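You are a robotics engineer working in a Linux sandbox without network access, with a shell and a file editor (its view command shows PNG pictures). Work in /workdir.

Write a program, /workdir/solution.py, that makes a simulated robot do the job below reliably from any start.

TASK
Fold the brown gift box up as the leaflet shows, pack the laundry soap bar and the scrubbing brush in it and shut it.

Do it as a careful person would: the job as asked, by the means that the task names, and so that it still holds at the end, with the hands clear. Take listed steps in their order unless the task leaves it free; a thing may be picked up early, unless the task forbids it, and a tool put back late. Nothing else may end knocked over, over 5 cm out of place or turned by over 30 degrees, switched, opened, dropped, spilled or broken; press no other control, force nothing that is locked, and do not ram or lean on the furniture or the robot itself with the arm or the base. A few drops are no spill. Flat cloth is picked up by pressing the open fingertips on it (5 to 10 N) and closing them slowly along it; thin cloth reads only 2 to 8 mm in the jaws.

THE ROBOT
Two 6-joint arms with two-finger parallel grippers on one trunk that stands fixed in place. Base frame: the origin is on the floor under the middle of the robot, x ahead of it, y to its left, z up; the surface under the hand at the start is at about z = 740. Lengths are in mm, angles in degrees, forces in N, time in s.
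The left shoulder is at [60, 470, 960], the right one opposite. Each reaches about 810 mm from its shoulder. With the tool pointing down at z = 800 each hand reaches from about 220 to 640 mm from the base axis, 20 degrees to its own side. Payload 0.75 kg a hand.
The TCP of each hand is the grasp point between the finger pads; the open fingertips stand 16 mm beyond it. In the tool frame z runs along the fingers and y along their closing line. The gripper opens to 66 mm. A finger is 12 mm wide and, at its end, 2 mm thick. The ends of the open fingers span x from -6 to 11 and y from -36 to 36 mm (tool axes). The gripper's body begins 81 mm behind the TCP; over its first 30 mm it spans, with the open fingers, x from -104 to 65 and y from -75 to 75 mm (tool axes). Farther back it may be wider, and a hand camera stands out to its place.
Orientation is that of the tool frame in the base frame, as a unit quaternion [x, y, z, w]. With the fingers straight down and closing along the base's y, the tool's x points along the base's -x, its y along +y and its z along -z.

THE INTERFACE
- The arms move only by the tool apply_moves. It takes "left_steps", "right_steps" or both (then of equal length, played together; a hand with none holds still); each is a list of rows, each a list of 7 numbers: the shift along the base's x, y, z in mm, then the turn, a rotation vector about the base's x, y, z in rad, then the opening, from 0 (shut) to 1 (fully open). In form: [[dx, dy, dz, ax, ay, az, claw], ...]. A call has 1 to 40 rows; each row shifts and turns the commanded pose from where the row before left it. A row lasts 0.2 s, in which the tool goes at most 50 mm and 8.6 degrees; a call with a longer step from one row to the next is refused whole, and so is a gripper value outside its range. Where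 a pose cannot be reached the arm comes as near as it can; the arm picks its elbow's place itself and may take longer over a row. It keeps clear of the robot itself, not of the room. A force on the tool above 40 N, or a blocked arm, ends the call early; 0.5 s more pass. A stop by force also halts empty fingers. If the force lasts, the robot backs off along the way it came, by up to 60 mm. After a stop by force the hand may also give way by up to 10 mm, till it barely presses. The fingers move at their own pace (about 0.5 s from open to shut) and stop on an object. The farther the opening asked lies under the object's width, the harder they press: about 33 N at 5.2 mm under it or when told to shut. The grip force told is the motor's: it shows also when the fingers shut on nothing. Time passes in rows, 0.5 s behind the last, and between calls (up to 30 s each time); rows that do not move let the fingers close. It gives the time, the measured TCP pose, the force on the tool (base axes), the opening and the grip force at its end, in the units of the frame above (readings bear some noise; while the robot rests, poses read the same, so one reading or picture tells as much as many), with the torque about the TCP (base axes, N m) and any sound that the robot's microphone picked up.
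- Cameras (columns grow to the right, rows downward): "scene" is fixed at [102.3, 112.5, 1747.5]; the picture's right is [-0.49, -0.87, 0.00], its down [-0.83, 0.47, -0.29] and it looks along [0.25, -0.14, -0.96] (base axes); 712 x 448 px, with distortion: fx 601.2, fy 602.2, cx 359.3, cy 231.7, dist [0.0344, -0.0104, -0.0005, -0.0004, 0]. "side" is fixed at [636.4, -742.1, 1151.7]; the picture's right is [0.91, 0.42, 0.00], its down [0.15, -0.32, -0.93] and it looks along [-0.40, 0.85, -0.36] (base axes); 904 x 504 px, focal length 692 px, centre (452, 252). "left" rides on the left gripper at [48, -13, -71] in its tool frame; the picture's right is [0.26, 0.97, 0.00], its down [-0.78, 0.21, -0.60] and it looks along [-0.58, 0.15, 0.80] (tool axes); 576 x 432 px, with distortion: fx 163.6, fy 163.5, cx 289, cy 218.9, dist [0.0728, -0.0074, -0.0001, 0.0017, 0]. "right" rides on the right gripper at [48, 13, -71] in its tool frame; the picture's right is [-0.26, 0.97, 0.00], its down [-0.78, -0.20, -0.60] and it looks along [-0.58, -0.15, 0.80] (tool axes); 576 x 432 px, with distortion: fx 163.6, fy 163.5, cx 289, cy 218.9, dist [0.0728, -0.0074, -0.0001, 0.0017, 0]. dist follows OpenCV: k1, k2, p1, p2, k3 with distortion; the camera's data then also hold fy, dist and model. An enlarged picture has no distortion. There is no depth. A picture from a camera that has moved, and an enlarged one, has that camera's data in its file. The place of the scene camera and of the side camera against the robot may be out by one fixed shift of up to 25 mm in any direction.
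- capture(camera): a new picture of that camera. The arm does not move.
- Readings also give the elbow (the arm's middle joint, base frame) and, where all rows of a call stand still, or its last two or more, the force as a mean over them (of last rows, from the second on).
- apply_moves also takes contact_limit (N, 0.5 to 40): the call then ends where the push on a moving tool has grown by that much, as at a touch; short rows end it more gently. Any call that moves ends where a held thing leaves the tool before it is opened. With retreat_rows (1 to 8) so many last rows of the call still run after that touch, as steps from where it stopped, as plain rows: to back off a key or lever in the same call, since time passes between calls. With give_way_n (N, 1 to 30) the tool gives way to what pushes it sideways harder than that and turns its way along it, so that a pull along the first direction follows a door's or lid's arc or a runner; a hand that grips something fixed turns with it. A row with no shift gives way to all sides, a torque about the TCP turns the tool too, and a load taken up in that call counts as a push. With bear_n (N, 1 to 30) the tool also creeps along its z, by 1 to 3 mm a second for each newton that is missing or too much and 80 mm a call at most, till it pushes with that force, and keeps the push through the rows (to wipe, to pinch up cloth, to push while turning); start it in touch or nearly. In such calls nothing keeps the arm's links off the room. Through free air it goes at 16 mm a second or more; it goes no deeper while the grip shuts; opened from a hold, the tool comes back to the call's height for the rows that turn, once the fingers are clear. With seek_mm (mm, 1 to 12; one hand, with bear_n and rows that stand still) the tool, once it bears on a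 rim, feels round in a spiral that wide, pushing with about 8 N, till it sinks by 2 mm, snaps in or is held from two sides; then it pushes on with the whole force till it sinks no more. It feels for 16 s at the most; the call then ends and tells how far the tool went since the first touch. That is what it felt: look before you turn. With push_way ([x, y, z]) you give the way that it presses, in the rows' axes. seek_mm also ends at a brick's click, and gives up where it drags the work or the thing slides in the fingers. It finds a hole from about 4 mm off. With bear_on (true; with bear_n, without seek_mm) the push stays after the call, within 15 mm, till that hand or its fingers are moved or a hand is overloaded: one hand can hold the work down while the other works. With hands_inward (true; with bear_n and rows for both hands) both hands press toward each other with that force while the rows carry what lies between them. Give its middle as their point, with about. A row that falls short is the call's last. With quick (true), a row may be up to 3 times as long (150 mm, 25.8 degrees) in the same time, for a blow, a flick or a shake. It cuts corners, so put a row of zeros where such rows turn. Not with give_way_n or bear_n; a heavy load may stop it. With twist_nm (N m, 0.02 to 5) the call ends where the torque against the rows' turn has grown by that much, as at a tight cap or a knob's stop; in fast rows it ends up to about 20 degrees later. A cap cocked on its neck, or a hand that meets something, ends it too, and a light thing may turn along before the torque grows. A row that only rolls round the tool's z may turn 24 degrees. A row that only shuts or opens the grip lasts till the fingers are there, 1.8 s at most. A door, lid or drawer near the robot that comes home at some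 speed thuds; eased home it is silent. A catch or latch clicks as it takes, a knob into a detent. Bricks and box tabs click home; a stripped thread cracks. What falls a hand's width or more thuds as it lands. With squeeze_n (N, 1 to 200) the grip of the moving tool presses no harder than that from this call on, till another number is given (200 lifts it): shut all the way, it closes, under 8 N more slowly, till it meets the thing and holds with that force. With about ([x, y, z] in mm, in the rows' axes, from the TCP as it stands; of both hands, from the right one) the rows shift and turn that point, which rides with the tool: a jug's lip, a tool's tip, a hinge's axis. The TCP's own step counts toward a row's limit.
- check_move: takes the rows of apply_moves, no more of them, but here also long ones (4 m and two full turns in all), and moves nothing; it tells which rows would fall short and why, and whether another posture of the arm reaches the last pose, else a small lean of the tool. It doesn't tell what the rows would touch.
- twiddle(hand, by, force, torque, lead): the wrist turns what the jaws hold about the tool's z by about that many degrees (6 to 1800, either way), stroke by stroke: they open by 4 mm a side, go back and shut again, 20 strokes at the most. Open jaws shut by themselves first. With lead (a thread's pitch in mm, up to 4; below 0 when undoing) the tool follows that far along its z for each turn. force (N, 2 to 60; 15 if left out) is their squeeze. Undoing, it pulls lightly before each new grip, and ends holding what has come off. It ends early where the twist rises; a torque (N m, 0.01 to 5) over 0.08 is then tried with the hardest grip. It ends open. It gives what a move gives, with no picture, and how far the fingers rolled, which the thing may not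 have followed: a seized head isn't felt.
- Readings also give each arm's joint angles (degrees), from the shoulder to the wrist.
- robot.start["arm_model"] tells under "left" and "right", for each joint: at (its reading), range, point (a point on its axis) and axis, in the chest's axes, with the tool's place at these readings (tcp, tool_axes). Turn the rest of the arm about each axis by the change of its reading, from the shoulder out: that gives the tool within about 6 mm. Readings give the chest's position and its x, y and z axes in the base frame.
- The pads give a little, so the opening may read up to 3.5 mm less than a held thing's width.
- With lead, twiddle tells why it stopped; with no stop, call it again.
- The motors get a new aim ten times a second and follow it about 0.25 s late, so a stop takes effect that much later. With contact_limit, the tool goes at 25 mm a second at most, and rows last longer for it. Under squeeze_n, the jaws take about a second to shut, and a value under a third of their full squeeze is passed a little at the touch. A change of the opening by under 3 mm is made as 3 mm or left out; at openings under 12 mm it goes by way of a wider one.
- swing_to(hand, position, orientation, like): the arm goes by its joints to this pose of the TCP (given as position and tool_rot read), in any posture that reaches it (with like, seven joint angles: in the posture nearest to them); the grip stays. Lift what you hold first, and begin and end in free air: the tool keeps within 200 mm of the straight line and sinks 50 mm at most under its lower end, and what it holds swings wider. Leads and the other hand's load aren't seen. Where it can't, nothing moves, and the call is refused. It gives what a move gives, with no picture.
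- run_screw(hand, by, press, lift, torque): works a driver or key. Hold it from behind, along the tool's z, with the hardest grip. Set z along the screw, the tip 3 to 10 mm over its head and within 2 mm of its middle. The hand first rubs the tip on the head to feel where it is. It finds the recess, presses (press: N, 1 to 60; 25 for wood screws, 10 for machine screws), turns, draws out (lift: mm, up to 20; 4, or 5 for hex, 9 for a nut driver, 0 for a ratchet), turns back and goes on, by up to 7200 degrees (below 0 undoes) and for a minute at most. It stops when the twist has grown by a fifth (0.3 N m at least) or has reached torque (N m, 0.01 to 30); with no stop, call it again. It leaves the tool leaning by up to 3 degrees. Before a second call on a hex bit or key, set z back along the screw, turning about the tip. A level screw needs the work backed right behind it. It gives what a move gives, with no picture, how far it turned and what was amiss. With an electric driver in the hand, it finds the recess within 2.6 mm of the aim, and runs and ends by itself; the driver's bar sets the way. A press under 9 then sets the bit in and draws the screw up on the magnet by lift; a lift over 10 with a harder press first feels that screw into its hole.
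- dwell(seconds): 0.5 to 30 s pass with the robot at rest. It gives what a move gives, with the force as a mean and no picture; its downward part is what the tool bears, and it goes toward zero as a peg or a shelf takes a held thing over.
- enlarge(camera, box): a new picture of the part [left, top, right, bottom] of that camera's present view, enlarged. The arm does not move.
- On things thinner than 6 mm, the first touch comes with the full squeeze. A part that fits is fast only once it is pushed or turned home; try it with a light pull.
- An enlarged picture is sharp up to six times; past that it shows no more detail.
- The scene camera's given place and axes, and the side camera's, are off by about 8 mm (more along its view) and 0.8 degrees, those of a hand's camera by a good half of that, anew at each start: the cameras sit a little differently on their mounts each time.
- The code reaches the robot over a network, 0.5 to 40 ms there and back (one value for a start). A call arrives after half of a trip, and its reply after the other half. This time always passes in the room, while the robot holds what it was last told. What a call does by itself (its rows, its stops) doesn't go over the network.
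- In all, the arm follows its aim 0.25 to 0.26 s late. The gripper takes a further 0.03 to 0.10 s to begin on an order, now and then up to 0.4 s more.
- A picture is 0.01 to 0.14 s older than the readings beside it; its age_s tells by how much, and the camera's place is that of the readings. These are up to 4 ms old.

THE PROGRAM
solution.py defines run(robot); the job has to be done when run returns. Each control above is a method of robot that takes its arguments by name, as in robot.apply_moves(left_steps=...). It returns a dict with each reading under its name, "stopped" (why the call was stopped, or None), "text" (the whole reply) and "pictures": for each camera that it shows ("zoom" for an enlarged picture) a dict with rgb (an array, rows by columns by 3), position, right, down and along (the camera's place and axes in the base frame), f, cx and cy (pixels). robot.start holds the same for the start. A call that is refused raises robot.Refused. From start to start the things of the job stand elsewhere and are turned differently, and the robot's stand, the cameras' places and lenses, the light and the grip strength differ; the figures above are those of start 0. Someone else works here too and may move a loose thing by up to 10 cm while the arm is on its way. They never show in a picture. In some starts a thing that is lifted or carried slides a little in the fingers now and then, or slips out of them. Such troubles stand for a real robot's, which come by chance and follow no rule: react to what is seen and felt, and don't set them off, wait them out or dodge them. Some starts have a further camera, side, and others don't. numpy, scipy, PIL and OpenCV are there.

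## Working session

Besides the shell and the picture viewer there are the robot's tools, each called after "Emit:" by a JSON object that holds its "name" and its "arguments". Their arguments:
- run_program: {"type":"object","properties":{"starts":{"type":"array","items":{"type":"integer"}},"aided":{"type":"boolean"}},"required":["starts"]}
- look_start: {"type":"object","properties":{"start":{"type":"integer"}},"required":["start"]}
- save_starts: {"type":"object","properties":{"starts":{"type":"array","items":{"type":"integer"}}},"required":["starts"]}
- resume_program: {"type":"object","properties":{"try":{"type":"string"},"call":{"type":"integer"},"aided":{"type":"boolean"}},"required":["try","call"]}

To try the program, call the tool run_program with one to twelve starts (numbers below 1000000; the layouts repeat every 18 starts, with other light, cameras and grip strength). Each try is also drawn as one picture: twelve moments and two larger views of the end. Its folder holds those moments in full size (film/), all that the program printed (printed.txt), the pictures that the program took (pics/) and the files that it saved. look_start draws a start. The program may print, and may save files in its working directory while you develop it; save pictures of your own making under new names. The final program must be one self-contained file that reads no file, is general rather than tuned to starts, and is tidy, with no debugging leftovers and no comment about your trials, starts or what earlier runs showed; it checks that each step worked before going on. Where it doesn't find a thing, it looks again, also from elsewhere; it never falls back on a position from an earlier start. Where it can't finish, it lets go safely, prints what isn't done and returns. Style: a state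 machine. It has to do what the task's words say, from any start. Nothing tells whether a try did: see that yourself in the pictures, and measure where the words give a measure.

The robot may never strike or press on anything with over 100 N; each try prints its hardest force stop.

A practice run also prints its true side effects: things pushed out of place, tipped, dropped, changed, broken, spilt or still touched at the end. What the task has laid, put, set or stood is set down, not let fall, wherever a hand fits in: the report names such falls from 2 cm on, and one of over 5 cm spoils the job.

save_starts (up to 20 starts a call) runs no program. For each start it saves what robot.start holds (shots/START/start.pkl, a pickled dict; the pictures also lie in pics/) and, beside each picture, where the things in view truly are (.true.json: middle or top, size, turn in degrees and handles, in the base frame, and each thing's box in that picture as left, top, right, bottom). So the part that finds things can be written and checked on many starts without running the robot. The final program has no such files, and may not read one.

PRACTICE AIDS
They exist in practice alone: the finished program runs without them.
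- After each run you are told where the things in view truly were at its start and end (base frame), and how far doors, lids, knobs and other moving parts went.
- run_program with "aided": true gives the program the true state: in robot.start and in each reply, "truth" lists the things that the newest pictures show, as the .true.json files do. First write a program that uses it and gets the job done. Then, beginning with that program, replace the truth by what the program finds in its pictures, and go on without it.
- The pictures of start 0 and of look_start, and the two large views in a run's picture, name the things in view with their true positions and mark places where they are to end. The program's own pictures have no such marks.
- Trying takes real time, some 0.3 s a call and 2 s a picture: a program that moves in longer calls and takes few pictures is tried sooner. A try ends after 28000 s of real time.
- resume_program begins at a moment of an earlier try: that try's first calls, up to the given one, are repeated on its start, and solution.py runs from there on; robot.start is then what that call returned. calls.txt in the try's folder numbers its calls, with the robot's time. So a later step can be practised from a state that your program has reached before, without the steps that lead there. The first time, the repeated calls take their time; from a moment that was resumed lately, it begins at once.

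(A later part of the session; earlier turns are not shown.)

```bash
cd /workdir; sed -n 320,385p src/m5_skills.py; cat src/m2_rig.py
```

```text
        rot = (frame.rot.T @ tool) * (1, grip.finger, 1)
        tips, edges = FINGER_CORNERS @ rot.T, FINGER_EDGES @ rot.T
        tops = tips + edges * ((self.TOP - height - tips @ self.up) / (edges @ self.up))[:, None]
        tip = self.up * (91.5 + height) + self.away * (73.2 + self.RADIUS) - Z * max(tips[:, 2].max(), tops[:, 2].max())
        return tip_at(frame(tip), tool, np.interp(angle, (0, 60, 115, 150), (JAW, 40, 36, 14)), grip.finger)

    def anchor_cost(self, way, spots):
        return (np.linalg.norm(spots - self.up * 91.5 - self.away * 73.2, axis=1) / 220) ** 2 + (abs(spots[:, 1]) > 76)

    def perform(self, job, plan):
        rig, hand, grip = job.rig, plan.hand, plan.way.style
        box = self.pin(job, plan, np.zeros(3))
        rig.go(hand, plan.way.keys[1].seen_from(box), step=25)
        rig.settle(hand, within=3, tries=1)
        angles = np.linspace(self.start, self.LAST, int((self.LAST - self.start) / 28) + 2)[1:]
        path = [(self.on_arc(grip, a).seen_from(box), box.rot @ self.frame(grip, a).rot[:, 2] * 3) for a in (*angles, self.LAST)]
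        rig.follow(hand, path, most=4, note=job.note)
        back = [self.on_arc(grip, a).seen_from(box) for a in (140, 115, 95)]
        rig.go(hand, *back, back[-1].shifted(Z * 65), step=20)
        self.unpin(job, plan)


RIDGE = np.array([0.0, -71.0, 61.0])
FRONT = [*ROLL, *EARS[:2]]


def ridge_ways(leans, most_across):
    """Shut fingers that press on the top of the front wall, with their breadth across it."""
    ways = anchor_ways([RIDGE + X * x for x in (-72, -50, -25, 0, 25, 50, 72)], leans, 30, 30)
    return [way for way in ways if abs(way.keys[1].rot[1, 0]) > 0.55 and abs(way.keys[1].rot[1, 2]) < sind(most_across)]


class PressTabs(Step):
    """Presses the rolled wall down and rocks it a little, so that its tabs click into their slots."""
    name = "tabs"
    touched = FRONT
    result = {"front wall": 90.0, "wall top": 90.0, "inner wall": 90.0, "tabs": 1}
    PRESS = 24.0

    def __init__(self, angles):
        self.work = Choice(ridge_ways((0, 14, 27, 38), 24), [(1, angles)], self.touched)

    def rock(self, job, hand):
        for push in (-5, 10, -10, 10, -5):
            job.rig.push(hand, job.world.box.rot @ Y * push)
        job.note("rocked")
        job.rig.lift_off(hand, HOVER - 20)

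    def check(self, job):
        if "click" not in job.rig.heard:
            raise Trouble("the tabs did not click")

    def perform(self, job, plan):
        job.rig.press_on(plan.hand, plan.way.keys[1].seen_from(job.world.box), -self.PRESS * Z)
        self.rock(job, plan.hand)
        self.check(job)


class RollOver(Step):
    """Rolls the inner wall over the front ears and pinches it to the front wall, while the other hand presses it home."""
    # The leading fingertip's y and z, the tool's lean and opening, and the push along y and z.
    OVER = [(-135, 80, 25, 30, 1, 0), (-110, 95, 25, 30, 3, 0), (-80, 100, 25, 30, 4, 0), (-62, 98, 22, 34, 4, -1),
            (-45, 89, 15, 42, 2, -3), (-33, 76, 8, 52, 0, -4), (-27, 60, 3, 60, 0, -6)]
    AGAIN = [(-76, 72, 32, 66, 0, 0), (-52, 79, 32, 66, 3, 0), (-34, 81, 30, 66, 4, 0), (-20, 77, 24, 66, 4, 0),
             (-17, 63, 12, 64, 3, -3)]
    DOWN = [(-27, 47, 0, 60, -1, -6), (-30, 35, 0, 58, -3, -5), (-37, 25, 0, 50, -4, -4), (-46, 17, 0, 42, -5, -2),


# ---------------------------------------------------------------- moving the arms

@dataclass
class Pose:
    """A pose of the tool with its opening."""
    tcp: np.ndarray
    rot: np.ndarray
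    width: float

    def seen_from(self, frame):
        return Pose(frame(self.tcp), frame.rot @ self.rot, self.width)

    def shifted(self, by):
        return Pose(self.tcp + by, self.rot, self.width)

    def opened(self, width):
        return Pose(self.tcp, self.rot, width)

    def tip(self, finger=0):
        """The tip of the finger on the tool's +y (1) or -y (-1) side, or the point between the tips."""
        return self.tcp + self.rot @ (TIP + Y * finger * self.width / 2)


def posture(hand, pose):
    """The joint angles and the opening for a pose."""
    return np.append(arm_inverse(hand, pose.tcp, pose.rot)[0], pose.width)


def posed(hand, q):
    return Pose(*arm_forward(hand, q)[:2], q[6])


def tip_at(point, rot, width=0.0, finger=0):
    """The pose that puts a fingertip at a point."""
    return Pose(point - rot @ (TIP + Y * finger * width / 2), rot, width)


def swung(pose, finger, axis, degrees):
    """The pose turned about one of its fingertips."""
    return tip_at(pose.tip(finger), turn(axis, degrees) @ pose.rot, pose.width, finger)


def nudged(frame, by):
    """A frame shifted by the first three numbers and turned about its origin by the last three."""
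    return Frame(from_rotvec(np.radians(by[3:])) @ frame.rot, frame.origin + by[:3])


class Calibration:
    """How an arm truly stands against its readings: offsets of its joints, of its foot and of its camera's mount."""
    SPREAD = np.array([0.6, 0.5, 0.5, 2.0, 2.0, 3.0, 6.0, 3.0, 2.5, 0.25, 0.25, 0.1, 4.3, 3.0, 4.3, 0.4, 0.4, 0.4])
    DRIFT = np.array([0.02, 0.02, 0.02, 0.06, 0.06, 0.06, 0.4, 0.4, 0.4, 0.02, 0.02, 0, 0, 0, 0, 0, 0, 0])
    MOUNT = slice(12, 18)

    def __init__(self, hand, values=np.zeros(18)):
        s, shoulder = MIRROR[hand], Frame(np.eye(3), SHOULDER[hand])
        self.hand, self.offsets = hand, np.append(values[:6], 0)
        self.foot = nudged(shoulder, values[6:12]) @ shoulder.inverse()
        axes = tool_axes((-0.5767, -0.1527 * s, 0.8025), np.array([-0.7758, -0.2052 * s, -0.5966]))
        self.mount = nudged(Frame(axes, np.array([48.0, 13.0 * s, -71.0])), values[self.MOUNT])

    def true_pose(self, read):
        return posed(self.hand, posture(self.hand, read) + self.offsets).seen_from(self.foot)

    def read_posture(self, pose):
        return posture(self.hand, pose.seen_from(self.foot.inverse())) - self.offsets

    def camera(self, pose):
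        return Frame(pose.rot, pose.tcp) @ self.mount


class Rig:
    """The robot's two arms.

    `aim` is where each tool would rest now if nothing touched it. What is `sent` differs from that by the joints'
    sag, and by their friction, which makes each joint trail in the direction of its `lead`.
    """

    def __init__(self, robot):
        self.robot = robot
        self.reply = robot.start
        self.heard = ""
        self.calibration = {hand: Calibration(hand) for hand in HANDS}
        self.aim = {hand: self.pose(hand) for hand in HANDS}
        self.lead = {hand: np.zeros(6) for hand in HANDS}
        self.sent = {hand: self.command(hand) for hand in HANDS}

    def take(self, reply):
        if "left_position" in reply:
            self.reply = reply
            self.heard += reply["text"]
        return reply

    def recalibrate(self, calibration):
        hand = calibration.hand
        self.aim[hand] = calibration.true_pose(posed(hand, self.calibration[hand].read_posture(self.aim[hand])))
        self.calibration[hand] = calibration

    def pose(self, hand):
        return self.calibration[hand].true_pose(self.reading(hand))

    def reading(self, hand):
        rot = Rotation.from_quat(self.reply[f"{hand}_tool_rot"]).as_matrix()
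        width = float(np.clip(self.reply[f"{hand}_width"], 0, JAW))
        return Pose(np.array(self.reply[f"{hand}_position"], float), rot, width)

    def joints(self, hand):
        return np.delete(self.reply[f"{hand}_joint angles"], 2)

    def effort(self, hand):
        """The force with which the tool pushes."""
        return -np.array(self.reply[f"{hand}_force"], float)

    def moment(self, hand):
        return np.array(self.reply[f"{hand}_moment"], float)

    def command(self, hand):
        q = self.calibration[hand].read_posture(self.aim[hand])
        return posed(hand, q + np.append(JOINT_PLAY * self.lead[hand] - JOINT_SAG, 0))

    def next_row(self, hand):
        """The row that takes the command as near to the aim as one row can."""
        last, goal = self.sent[hand], self.command(hand)
        shift, spin = capped(goal.tcp - last.tcp, 49.5), capped(to_rotvec(goal.rot @ last.rot.T), np.radians(8.5))
        self.sent[hand] = Pose(last.tcp + shift, from_rotvec(spin) @ last.rot, goal.width)
        return [*map(float, shift), *map(float, spin), float(np.clip(goal.width / JAW, 0, 1))]

    def rows_to(self, hand, poses, step, angle, stuck):
        rows = []
        for pose in poses:
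            start = self.aim[hand]
            shift, spin = pose.tcp - start.tcp, to_rotvec(pose.rot @ start.rot.T)
            count = int(np.ceil(max(np.linalg.norm(shift) / step, np.degrees(np.linalg.norm(spin)) / angle, 1e-6)))
            for share in np.linspace(0, 1, count + 1)[1:]:
                before = posture(hand, self.aim[hand])
                self.aim[hand] = Pose(start.tcp + shift * share, from_rotvec(spin * share) @ start.rot, pose.width)
                if not stuck:
                    self.lead[hand] = np.clip(self.lead[hand] + 25 * (posture(hand, self.aim[hand]) - before)[:6], -1, 1)
                rows.append(self.next_row(hand))
        while max(map(abs, (row := self.next_row(hand))[:6])) > 1e-4:
            rows.append(row)
        return rows

    def move(self, paths, step=40.0, angle=8.0, stuck=False, **options):
        """Takes the hands through their lists of poses, together. A tool that is stuck only changes its push."""
        rows = {hand: self.rows_to(hand, poses, step, angle, stuck) for hand, poses in paths.items()}
        count = max(map(len, rows.values()))
        for hand in rows:
            rows[hand] += [[0.0] * 6 + [rows[hand][-1][6]]] * (count - len(rows[hand]))
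        for first in range(0, count, 40):
            steps = {f"{hand}_steps": part[first:first + 40] for hand, part in rows.items()}
            reply = self.take(self.robot.apply_moves(**steps, **options))
            if reply["stopped"]:
                for hand in rows:
                    self.sent[hand], self.lead[hand] = self.reading(hand).opened(self.aim[hand].width), np.zeros(6)
                    sagged = posed(hand, posture(hand, self.sent[hand]) + np.append(JOINT_SAG, 0))
                    self.aim[hand] = self.calibration[hand].true_pose(sagged)
                raise Trouble(reply["stopped"])

    def go(self, hand, *poses, **options):
        self.move({hand: poses}, **options)

    def settle(self, *hands, within=1.5, tries=2):
        """In free air: takes the readings as the truth about the aims, and moves again where they are off."""
        goals = {hand: self.aim[hand] for hand in hands}
        for tries_left in range(tries, -1, -1):
            for hand in hands:
                self.aim[hand] = self.pose(hand).opened(goals[hand].width)
                self.sent[hand] = self.command(hand)
            off = {hand: [goal] for hand, goal in goals.items() if np.linalg.norm(goal.tcp - self.aim[hand].tcp) > within}
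            if not off or not tries_left:
                return
            self.move(off)

    def sprung(self, hand, pose, force):
        """The aim at which the soft arm pushes with that much more force than it does at `pose`."""
        jacobian = arm_forward(hand, self.joints(hand))[2]
        give = jacobian @ (jacobian[:3].T @ force / JOINT_STIFFNESS)
        return Pose(pose.tcp + 1000 * give[:3], from_rotvec(give[3:]) @ pose.rot, pose.width)

    def push(self, hand, force):
        self.go(hand, self.sprung(hand, self.aim[hand], force), stuck=True)

    def lag_force(self, hand, goal):
        """How much harder the arm would have to push to get its TCP to a goal."""
        jacobian = arm_forward(hand, self.joints(hand))[2][:3]
        return np.linalg.solve(1000 * jacobian @ (jacobian / JOINT_STIFFNESS).T, goal.tcp - self.pose(hand).tcp)

    def follow(self, hand, path, most=8.0, step=12.0, note=None):
        """Goes through pairs of a pose and the force expected there, and pushes up to `most` harder where it lags."""
        extra = np.zeros(3)
        for pose, force in path:
            self.go(hand, self.sprung(hand, pose, force + extra), step=step)
            extra = capped(extra + 0.6 * self.lag_force(hand, pose), most)
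            if note: note(f"lag {np.round(pose.tcp - self.pose(hand).tcp)}")

    def hold_force(self, hand, force, tries=2, within=2.5):
        """Brings the push of a tool that is stuck on something to this force."""
        for _ in range(tries):
            error = force - self.effort(hand)
            if np.linalg.norm(error) < within:
                return
            self.push(hand, 0.7 * error)

    def touch(self, hand, pose):
        """Comes straight down to a pose, or on beyond it, until a fingertip touches something firm."""
        self.go(hand, pose.shifted(Z * 9), step=25)
        self.settle(hand, tries=0)
        free = self.effort(hand)[2]
        for depth in (1, 5, 9, 13, 17):
            self.go(hand, pose.shifted(-Z * depth), step=5)
            if free - self.effort(hand)[2] > 4.5:
                return
        raise Trouble("the finger found nothing to press on")

    def press_on(self, hand, pose, force):
        self.touch(hand, pose)
        self.hold_force(hand, force, tries=4, within=3.5)

    def lift_off(self, hand, height):
        """Takes the load off a pressing tool, and raises it, slowly at first."""
        here = self.pose(hand).opened(self.aim[hand].width)
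        rising = [here.shifted(Z * z) for z in (0, 5, 10, 20, height)]
        self.go(hand, *rising, step=22)

    def picture(self, camera):
        return self.take(self.robot.capture(camera=camera))["pictures"][camera]

    def enlarged(self, camera, box):
        return self.take(self.robot.enlarge(camera=camera, box=[int(side) for side in box]))["pictures"]["zoom"]
```

```bash
cd /workdir; cat src/m3_plan.py; cat dev/harness.py; cat dev/t6.py; cat dev/q.py
```

```text
# ---------------------------------------------------------------- planning

SIZES = {"soap bar": np.array([105.0, 48.0, 28.0]), "brush": np.array([100.0, 44.0, 31.0])}
LEAFLET = np.array([(x, y, z) for x, z in ((0, 0), (90, 285)) for y in (-215, 215)], float)
LOW_JOINTS = np.array([-170.0, -95.0, 8.0, -160.0, 16.0, -162.0])
HIGH_JOINTS = np.array([170.0, 66.0, 165.0, 160.0, 120.0, 162.0])
LONGEST_STRETCH = 585.0
HOVER = 90.0
BODY_BERTH = 33.0  # the arms refuse to come nearer to the robot's body
TRIFLING, EASY, BEARABLE = 1.2, 3.0, 4.0  # costs of plans
PARKED = {"left": np.array([12.0, -25.0, 115.0, 0.0, 80.0, 0.0]), "right": np.array([12.0, -25.0, 115.0, 0.0, 80.0, 0.0])}


@dataclass
class World:
    """What is known of the room. The x of `edge` and of `leaflet` points away from the robot."""
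    box: Frame
    edge: Frame
    leaflet: Frame
    things: dict
    angles: dict
    failed: tuple = ()  # hands and poses from which a step went wrong

    def distance(self, points, skip=(), berth=BODY_BERTH):
        """Distance from points to the robot's platform and trunk (less a berth), the leaflet and the loose things."""
        nearest = np.minimum(cuboid_distance(points, *PLATFORM), np.hypot(points[..., 0], points[..., 1]) - TRUNK_RADIUS) - berth
        local = self.leaflet.inverse()(points)
        nearest = np.minimum(nearest, np.maximum(0.3 * local[..., 2] - 0.95 * local[..., 0], abs(local[..., 1]) - 260))
        for name, frame in self.things.items():
            if name not in skip:
                size = SIZES[name]
                nearest = np.minimum(nearest, cuboid_distance(frame.inverse()(points), size * (-0.5, -0.5, 0),
                                                              size * (0.5, 0.5, 1)))
        return nearest

    def room(self, points):
        """Distance from points to anything but the arms."""
        to_box = box_distance(self.box.inverse()(points), self.angles)
        return np.minimum(np.minimum(self.distance(points), to_box), points[..., 2] - TABLE_Z)


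@dataclass
class Way:
    """One way in which a hand may do its part of a step, as key poses in the box frame."""
    cost: float
    keys: list
    style: object = None


class Choice:
    """Ways with equally many key poses, less those that would run into the table or the box."""

    def __init__(self, ways, stages, touched=()):
        tcp = np.array([[key.tcp for key in way.keys] for way in ways])
        rot = np.array([[key.rot for key in way.keys] for way in ways])
        width = np.array([[key.width for key in way.keys] for way in ways])
        balls = hand_balls(tcp, rot, width)
        fingers, body = balls[..., :FINGER_COUNT, :], balls[..., FINGER_COUNT:, :]
        room = (body[..., 2] - HAND_RADII[FINGER_COUNT:]).min((1, 2)) - 8
        for key, angles in stages:
            room = np.minimum(room, (box_distance(body[:, key], angles) - HAND_RADII[FINGER_COUNT:]).min(1) - 8)
            room = np.minimum(room, (box_distance(fingers[:, key], angles, touched) - HAND_RADII[:FINGER_COUNT]).min(1))
        keep = np.flatnonzero(room > 0)
        self.ways = [ways[i] for i in keep]
        self.tcp, self.rot, self.width = tcp[keep], rot[keep], width[keep]
        self.cost = np.array([way.cost for way in self.ways]) + np.maximum(0, 1 - room[keep] / 6)

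    def within_reach(self, hand, world, touched=()):
        """The numbers of the ways that this arm can go, with their costs and the arm's spheres."""
        tcp, rot = world.box(self.tcp), world.box.rot @ self.rot
        q, stretch, _, _ = arm_inverse(hand, tcp, rot)
        slack = np.minimum(q - LOW_JOINTS, HIGH_JOINTS - q).min((1, 2))
        stretch = stretch.max(1)
        smooth = abs(np.diff(q, axis=1)).max((1, 2)) < 120
        found = np.flatnonzero((slack > 0) & (stretch < LONGEST_STRETCH) & smooth)
        balls = arm_balls(hand, tcp[found], rot[found], self.width[found])
        room = (world.distance(balls, touched) - ARM_RADII).min((1, 2))
        cost = (self.cost[found] + np.maximum(0, 1 - slack[found] / 15) + np.maximum(0, stretch[found] - 545) / 40
                + np.maximum(0, 1 - room / 30))
        for who, pose in world.failed:
            alike = (np.linalg.norm(tcp[found, 0] - pose.tcp, axis=1) < 12) & (abs(rot[found, 0] - pose.rot).max((1, 2)) < 0.12)
            cost += 0.7 * alike * (who == hand)
        free = room > 8
        return found[free], cost[free], balls[free]


@functools.cache
def tool_turns(leans, azimuths, rolls):
    """Orientations of the tool that point down, upright or leaning, each with its lean."""
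    return [(lean, tool_axes(turn(Z, azimuth) @ (sind(lean), 0, -cosd(lean)), Y) @ turn(Z, roll))
            for lean in leans for azimuth in range(0, 360, azimuths if lean else 360) for roll in range(0, 360, rolls)]


def anchor_ways(spots, leans=(0, 15, 28, 40), azimuths=30, rolls=45):
    """Shut fingers that press on one of these spots."""
    return [Way((lean / 35) ** 2, [tip_at(spot + Z * (HOVER - 20), rot), tip_at(spot, rot)], spot)
            for spot in spots for lean, rot in tool_turns(leans, azimuths, rolls)]


@dataclass
class Plan:
    """Which hand works in which way, and how the other one holds the box meanwhile."""
    cost: float
    hand: str
    way: Way
    anchor: Way = None


def crowding(gaps):
    """What it costs that the arms come this near to each other."""
    return np.where(gaps > 12, np.maximum(0, 45 - gaps) / 15, np.inf)


def best_plan(step, world, enough=0.0):
    """The cheapest plan for a step, or the first whose cost is low enough, or None."""
    best = None
    for hand in HANDS:
        numbers, costs, balls = step.work.within_reach(hand, world, step.touched)
        if len(numbers) and step.anchors:
            holds, hold_costs, hold_balls = step.anchors.within_reach(OTHER[hand], world, step.touched)
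            spots = np.array([step.anchors.ways[i].style for i in holds]).reshape(-1, 3)
            hold_costs = hold_costs + np.where(world.edge.inverse()(world.box(spots))[:, 0] > 25, 0, np.inf)
        for i in np.argsort(costs)[:12]:
            way = step.work.ways[numbers[i]]
            bound = best.cost if best else 12.0
            if costs[i] >= bound or (cost := costs[i] + step.surcharge(hand, way, world)) >= bound:
                continue
            if not step.anchors:
                best = Plan(cost, hand, way)
                continue
            totals = cost + hold_costs + step.anchor_cost(way, spots)
            order = np.argsort(totals)
            for first in range(0, len(order), 60):
                some = order[first:first + 60]
                if totals[some[0]] >= bound:
                    break
                hovering, pressing = hold_balls[some, 0], hold_balls[some, 1]
                paid = totals[some] + crowding(np.minimum(arm_gap(balls[i, [0, -1]], hovering), arm_gap(balls[i], pressing)))
                if paid.min() < bound:
                    bound = paid.min()
                    best = Plan(bound, hand, way, step.anchors.ways[holds[some[paid.argmin()]]])
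            if best and best.cost <= enough:
                return best
    return best


def plan_cost(step, world):
    plan = best_plan(step, world, enough=TRIFLING)
    return max(TRIFLING, plan.cost) if plan and plan.cost < BEARABLE else 2 * BEARABLE


def joint_line(hand, start, end, count):
    """Poses along a straight line between two sets of joint angles and openings."""
    return [posed(hand, q) for q in np.linspace(start, end, count)]


def find_route(world, starts, goals, busy, laden):
    """Pairs of postures through which both arms get from their starts to their goals without touching anything."""
    stops = {}
    for hand in HANDS:
        raised = [pose.shifted(Z * 110) for pose in (starts[hand], goals[hand])]
        stops[hand] = [posture(hand, starts[hand]), posture(hand, goals[hand]), np.append(PARKED[hand], goals[hand].width)]
        stops[hand] += [posture(hand, pose) for pose in raised if arm_inverse(hand, pose.tcp, pose.rot)[1] < 600]
        if hand == busy:
            del stops[hand][2:]

    @functools.cache
    def sweep(hand, a, b):
        poses = joint_line(hand, stops[hand][a], stops[hand][b], 16)
        balls = np.array([arm_balls(hand, pose.tcp, pose.rot, pose.width) for pose in poses])
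        room = (world.room(balls) - ARM_RADII).min(1)
        if hand == laden:
            load = np.array([pose.tip() + np.outer((-32, 0, 32), pose.rot[:, 0]) for pose in poses])
            room = np.minimum(room, world.room(load).min(1) - 28)
        return balls, room

    def is_free(here, there):
        (left, left_room), (right, right_room) = (sweep(hand, a, b) for hand, a, b in zip(HANDS, here, there))
        between = np.array([arm_gap(one, other[None])[0] for one, other in zip(left, right)])
        return all(room.min() > min(30, room[0] - 4, room[-1] - 4) and room[1:-1].min() > min(8, room[0] - 4)
                   for room in (left_room, right_room, between))

    def duration(here, there):
        return 15 + max(abs(stops[hand][a] - stops[hand][b])[:6].max() for hand, a, b in zip(HANDS, here, there))

    pairs = list(itertools.product(*(range(len(stops[hand])) for hand in HANDS)))
    queue, reached = [(0.0, [(0, 0)])], set()
    while queue:
        time, route = heapq.heappop(queue)
        if route[-1] in reached or (len(route) > 1 and not is_free(*route[-2:])):
            continue
        if route[-1] == (1, 1):
            return [{hand: stops[hand][i] for hand, i in zip(HANDS, pair)} for pair in route]
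        reached.add(route[-1])
        for pair in pairs:
            heapq.heappush(queue, (time + duration(route[-1], pair), route + [pair]))
    raise Trouble("no free way for the arms")


def travel(rig, world, goals, busy=None, laden=None):
    """Takes the hands through free air to their goals. A hand without one comes back if it makes way; a busy one stays."""
    starts = {hand: rig.pose(hand) if hand == busy else rig.aim[hand] for hand in HANDS}
    route = find_route(world, starts, {**starts, **goals}, busy, laden)
    paths = {hand: [] for hand in HANDS if hand != busy}
    for here, there in zip(route, route[1:]):
        count = 1
        for hand in paths:
            poses = joint_line(hand, here[hand], there[hand], 9)
            for a, b in zip(poses, poses[1:]):
                spin = np.degrees(np.linalg.norm(to_rotvec(b.rot @ a.rot.T)))
                count = max(count, 8 * np.linalg.norm(b.tcp - a.tcp) / 42, 8 * spin / 7.8)
        for hand in paths:
            paths[hand] += joint_line(hand, here[hand], there[hand], int(count) + 2)[1:]
    rig.move(paths, step=25.0 if laden else 49.0, angle=8.5)


# ================= dev harness (real sight, truth only for printing) =================
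import pickle, base64, time as _time
np.set_printoptions(precision=1, suppress=True, linewidth=200)
I = lambda v: ','.join(f'{x:.0f}' for x in v)
SHORT = {k: ''.join(w[0] for w in k.split()) for k in CREASES}
SAVED = None

class DevRig(Rig):
    def __init__(s, robot):
        s.T = {}; s.fresh = set(); s.shots = []; s.log = []; s.aim = {}; s.calls = -1
        super().__init__(robot); s.take(robot.start)
    def take(s, r):
        for t in r.get('truth') or []: s.T[t['name'].replace('brown gift box ', '')] = t
        if r.get('truth'): s.fresh = {t['name'].replace('brown gift box ', '') for t in r['truth']}
        s.calls += 1
        if 'left_position' in r:
            for l in r['text'].split('\n'):
                if not l.startswith(('stop', 't:', 'left_', 'right_', 'chest', 'left joints allow', 'right joints allow')): print('   NOTE', l[:200])
        s.log.append(({h: (p.tcp, p.rot) for h, p in s.aim.items()}, {k: v for k, v in r.items() if k != 'pictures'}))
        return super().take(r)
    def true_box(s):
        b = s.T['brown gift box']; return on_table([*b['centre'][:2], b['yaw']])
    def true_angles(s): return {k: s.T[k]['now'] if k in s.T else 0.0 for k in CREASES}
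    told = {}
    def brief(s, changes=False):
        if not s.T: return f"t={s.reply['t']:.0f} #{s.calls}"
        b = s.T['brown gift box']; old, s.told = s.told, s.true_angles()
        return f"t={s.reply['t']:.0f} #{s.calls} ({b['centre'][0]:.0f},{b['centre'][1]:.0f},{b['yaw']:.0f}{'^%d' % b['tilt'] if b['tilt'] else ''}) " + ' '.join(f"{SHORT[k]}={v:.{int(abs(v) < 9)}f}{'' if k in s.fresh else '?'}" for k, v in s.true_angles().items() if (abs(v - old.get(k, 0)) if changes else abs(v)) > 0.6) + s.items(changes)
    lay = {}
    def items(s, changes):
        old, s.lay = s.lay, {k[-5:]: I([*v['centre'], v['yaw'], v['tilt']]) for k, v in s.T.items() if k in ('laundry soap bar', 'scrubbing brush')}
        return ''.join(f' {k}={v}' for k, v in s.lay.items() if v != old.get(k) or not changes)
    def zoom(s, c, X, half):
        p = s.cams[c]
        d = np.asarray(X, float) - p['position']; z = d @ p['along']
        u = p['cx'] + p['f'] * (d @ p['right']) / z; v = p['cy'] + p['f'] * (d @ p['down']) / z
        H, W = p['rgb'].shape[:2]; a = half * p['f'] / z; b = a * H / W
        u = np.clip(u, a, W - a); v = np.clip(v, b, H - b)
        s.enlarged(c, [max(0, u - a), max(0, v - b), min(W, u + a), min(H, v + b)])

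class DevJob(Job):
    verbose = False; plan = None
    def __init__(s, robot):
        super().__init__(robot); s.rig = DevRig(robot); s.marks = {}; s.shots = []; s.pending = []
        s.rig.cams = dict(robot.start.get('pictures', {}))
        if SAVED:
            d = pickle.loads(base64.b64decode(SAVED)); P = lambda t: Pose(*t); F = lambda t: Frame(*t)
            s.sight.state, s.sight.cov = d['sight']; r = s.rig; r.calls = d['calls']; r.lead = d['lead']
            r.calibration = {h: s.sight.calibration(h) for h in HANDS}
            r.aim = {h: P(d['aim'][h]) for h in HANDS}; r.sent = {h: P(d['sent'][h]) for h in HANDS}
            s.world = World(s.sight.box, F(d['edge']), F(d['leaflet']), {k: F(v) for k, v in d['things'].items()}, s.sight.angles)
            r.cams = {c: {**p, 'rgb': np.zeros(p['rgb'], np.uint8)} for c, p in d['cams'].items()}
            s.scene = View('scene', r.cams['scene']); s.scene.camera = s.sight.camera(s.scene); vars(s).update(d.get('more', {})); s.adopt()
    def state(s):
        r, w, U = s.rig, s.world, lambda o: tuple(vars(o).values())
        return dict(sight=(s.sight.state.copy(), s.sight.cov.copy()), calls=r.calls, lead=dict(r.lead), aim={h: U(r.aim[h]) for h in HANDS}, sent={h: U(r.sent[h]) for h in HANDS},
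                    edge=U(w.edge), leaflet=U(w.leaflet), things={k: U(v) for k, v in w.things.items()}, cams={c: {**p, 'rgb': p['rgb'].shape} for c, p in r.cams.items() if c not in HANDS},
                    more={k: pickle.loads(pickle.dumps(getattr(s, k))) for k in ('done',) if hasattr(s, k)})
    def mark(s): s.marks[s.rig.calls] = s.state()
    def view(s, source, picture=None):
        picture = picture or s.rig.picture(source)
        ok, png = cv2.imencode('.png', picture['rgb'])
        s.pending.append((source, {**picture, 'rgb': png}, {k: v for k, v in s.rig.reply.items() if k not in ('pictures', 'truth', 'text')}))
        s.before = (s.sight.state.copy(), s.sight.cov.copy())
        return super().view(source, picture)
    def seen(s, tag, doubtful=()):
        s.shots.append(dict(tag=tag, views=s.pending, before=s.before, after=s.sight.state.copy(), doubtful=list(doubtful), truth=dict(s.rig.T), calls=s.rig.calls)); s.pending = []
        if not s.rig.T: return ' '.join([I(s.sight.state[:3]), *[f'{SHORT[k]}={v:.0f}' for k, v in s.sight.angles.items() if abs(v) > 2]])
        d = s.sight.state[:3] - s.rig.true_box().flat(); d[2] = wrap(d[2]); T = s.rig.true_angles()
        return f'err {I(d)} ' + ' '.join(f'{SHORT[k]}{v - T[k]:+.0f}' for k, v in s.sight.angles.items() if abs(v - T[k]) > 3.5 and k in s.rig.fresh)
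    def survey(s, **k):
        doubtful = list(s.doubtful)
        try: super().survey(**k)
        finally: print('   done', s.rig.brief(not s.verbose), '|', s.seen('survey', doubtful)); s.mark()
    def glance(s, hands, **k):
        try: return super().glance(hands, **k)
        finally:
            e = s.seen('glance')
            if s.verbose: print('   glance', e)
    def note(s, tag):
        if not s.verbose: return
        rig, h = s.rig, s.plan.hand; inv = s.world.box.inverse()
        print("  ", tag, "tip", I(inv(rig.pose(h).tip(getattr(s.plan.way.style, 'finger', 0)))), 'F', I(inv.rot @ rig.effort(h)), 'A', I(inv(rig.pose(OTHER[h]).tip())), 'F', I(inv.rot @ rig.effort(OTHER[h])), rig.brief(True).split(' p bar')[0])
    def carry_out(s, step, plan):
        s.plan = plan; k = plan.way.keys[1]
        print('==', type(step).__name__, step.name, plan.hand, f'cost {plan.cost:.1f}', *(['z', I(k.rot[:, 2] * 10), 'tip', I(k.tip()), *(['anchor', I(plan.anchor.style), I(plan.anchor.keys[1].rot[:, 2] * 10)] if plan.anchor else [])] if s.verbose else []))
        super().carry_out(step, plan)
    def move_box(s, goal):
        print('== Move to', I(goal), f'cpu {_time.process_time():.0f}'); super().move_box(np.array(goal, float))
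    def spot(s, name, hand):
        try: super().spot(name, hand)
        finally:
            s.seen('spot'); t = [v for k, v in s.rig.T.items() if name in k]
            print('   spot', I(s.world.things[name].flat()) if name in s.world.things else None, 'true', *[I([*v['centre'], v['yaw']]) for v in t])
    def stage(s, stage, most=14):
        for _ in range(most):
            try:
                if s.advance(stage): return
            except Trouble as e:
                print('   TROUBLE', str(e)[:90], s.rig.brief(True)); s.recover()
        raise Trouble('too many steps')
    def room(s):
        w = s.world; print('   edge', I(w.edge.flat()), 'leaflet', I(w.leaflet.flat()), *[f'{k} {I(v.flat())}' for k, v in w.things.items()])

def run(robot):
    job = DevJob(robot)
    try: main(job)
    except Exception:
        import traceback; print(traceback.format_exc()[-900:])
    finally:
        print('END', job.rig.brief()); print(' ' * 2600)
        for n, o in (('log', job.rig.log), ('shots', job.shots), ('marks', job.marks)): pickle.dump(o, open(n + '.pkl', 'wb'))

def main(job):
    job.verbose = True
    try:
        job.stage(lid_steps, 1)
    except Trouble as e: print(e)
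    job.rig.robot.dwell(seconds=20)
    job.rig.zoom('side', job.world.box((0, 0, 30)), 170)
    job.rig.zoom('scene', job.world.box((0, 0, 30)), 200)
from dry import *
w=world_of(15); w.box=on_table((396,5,-37)); w.things={}
w.angles.update({k:90. for k in (*SIDES,*EARS,*ROLL)},tabs=1); w.angles.update({'back wall':26.,'lid flap':51.,**{k:94. for k in WINGS}})
t=time.time(); s=ShutLid(w.angles); p=best_plan(s,w); print(time.time()-t,p.cost,p.hand,p.way.style.offset,p.way.style.lean,p.way.keys[1].rot[:,2],p.anchor.style,p.anchor.keys[1].rot[:,2])
print([k.tip() for k in p.way.keys])
```

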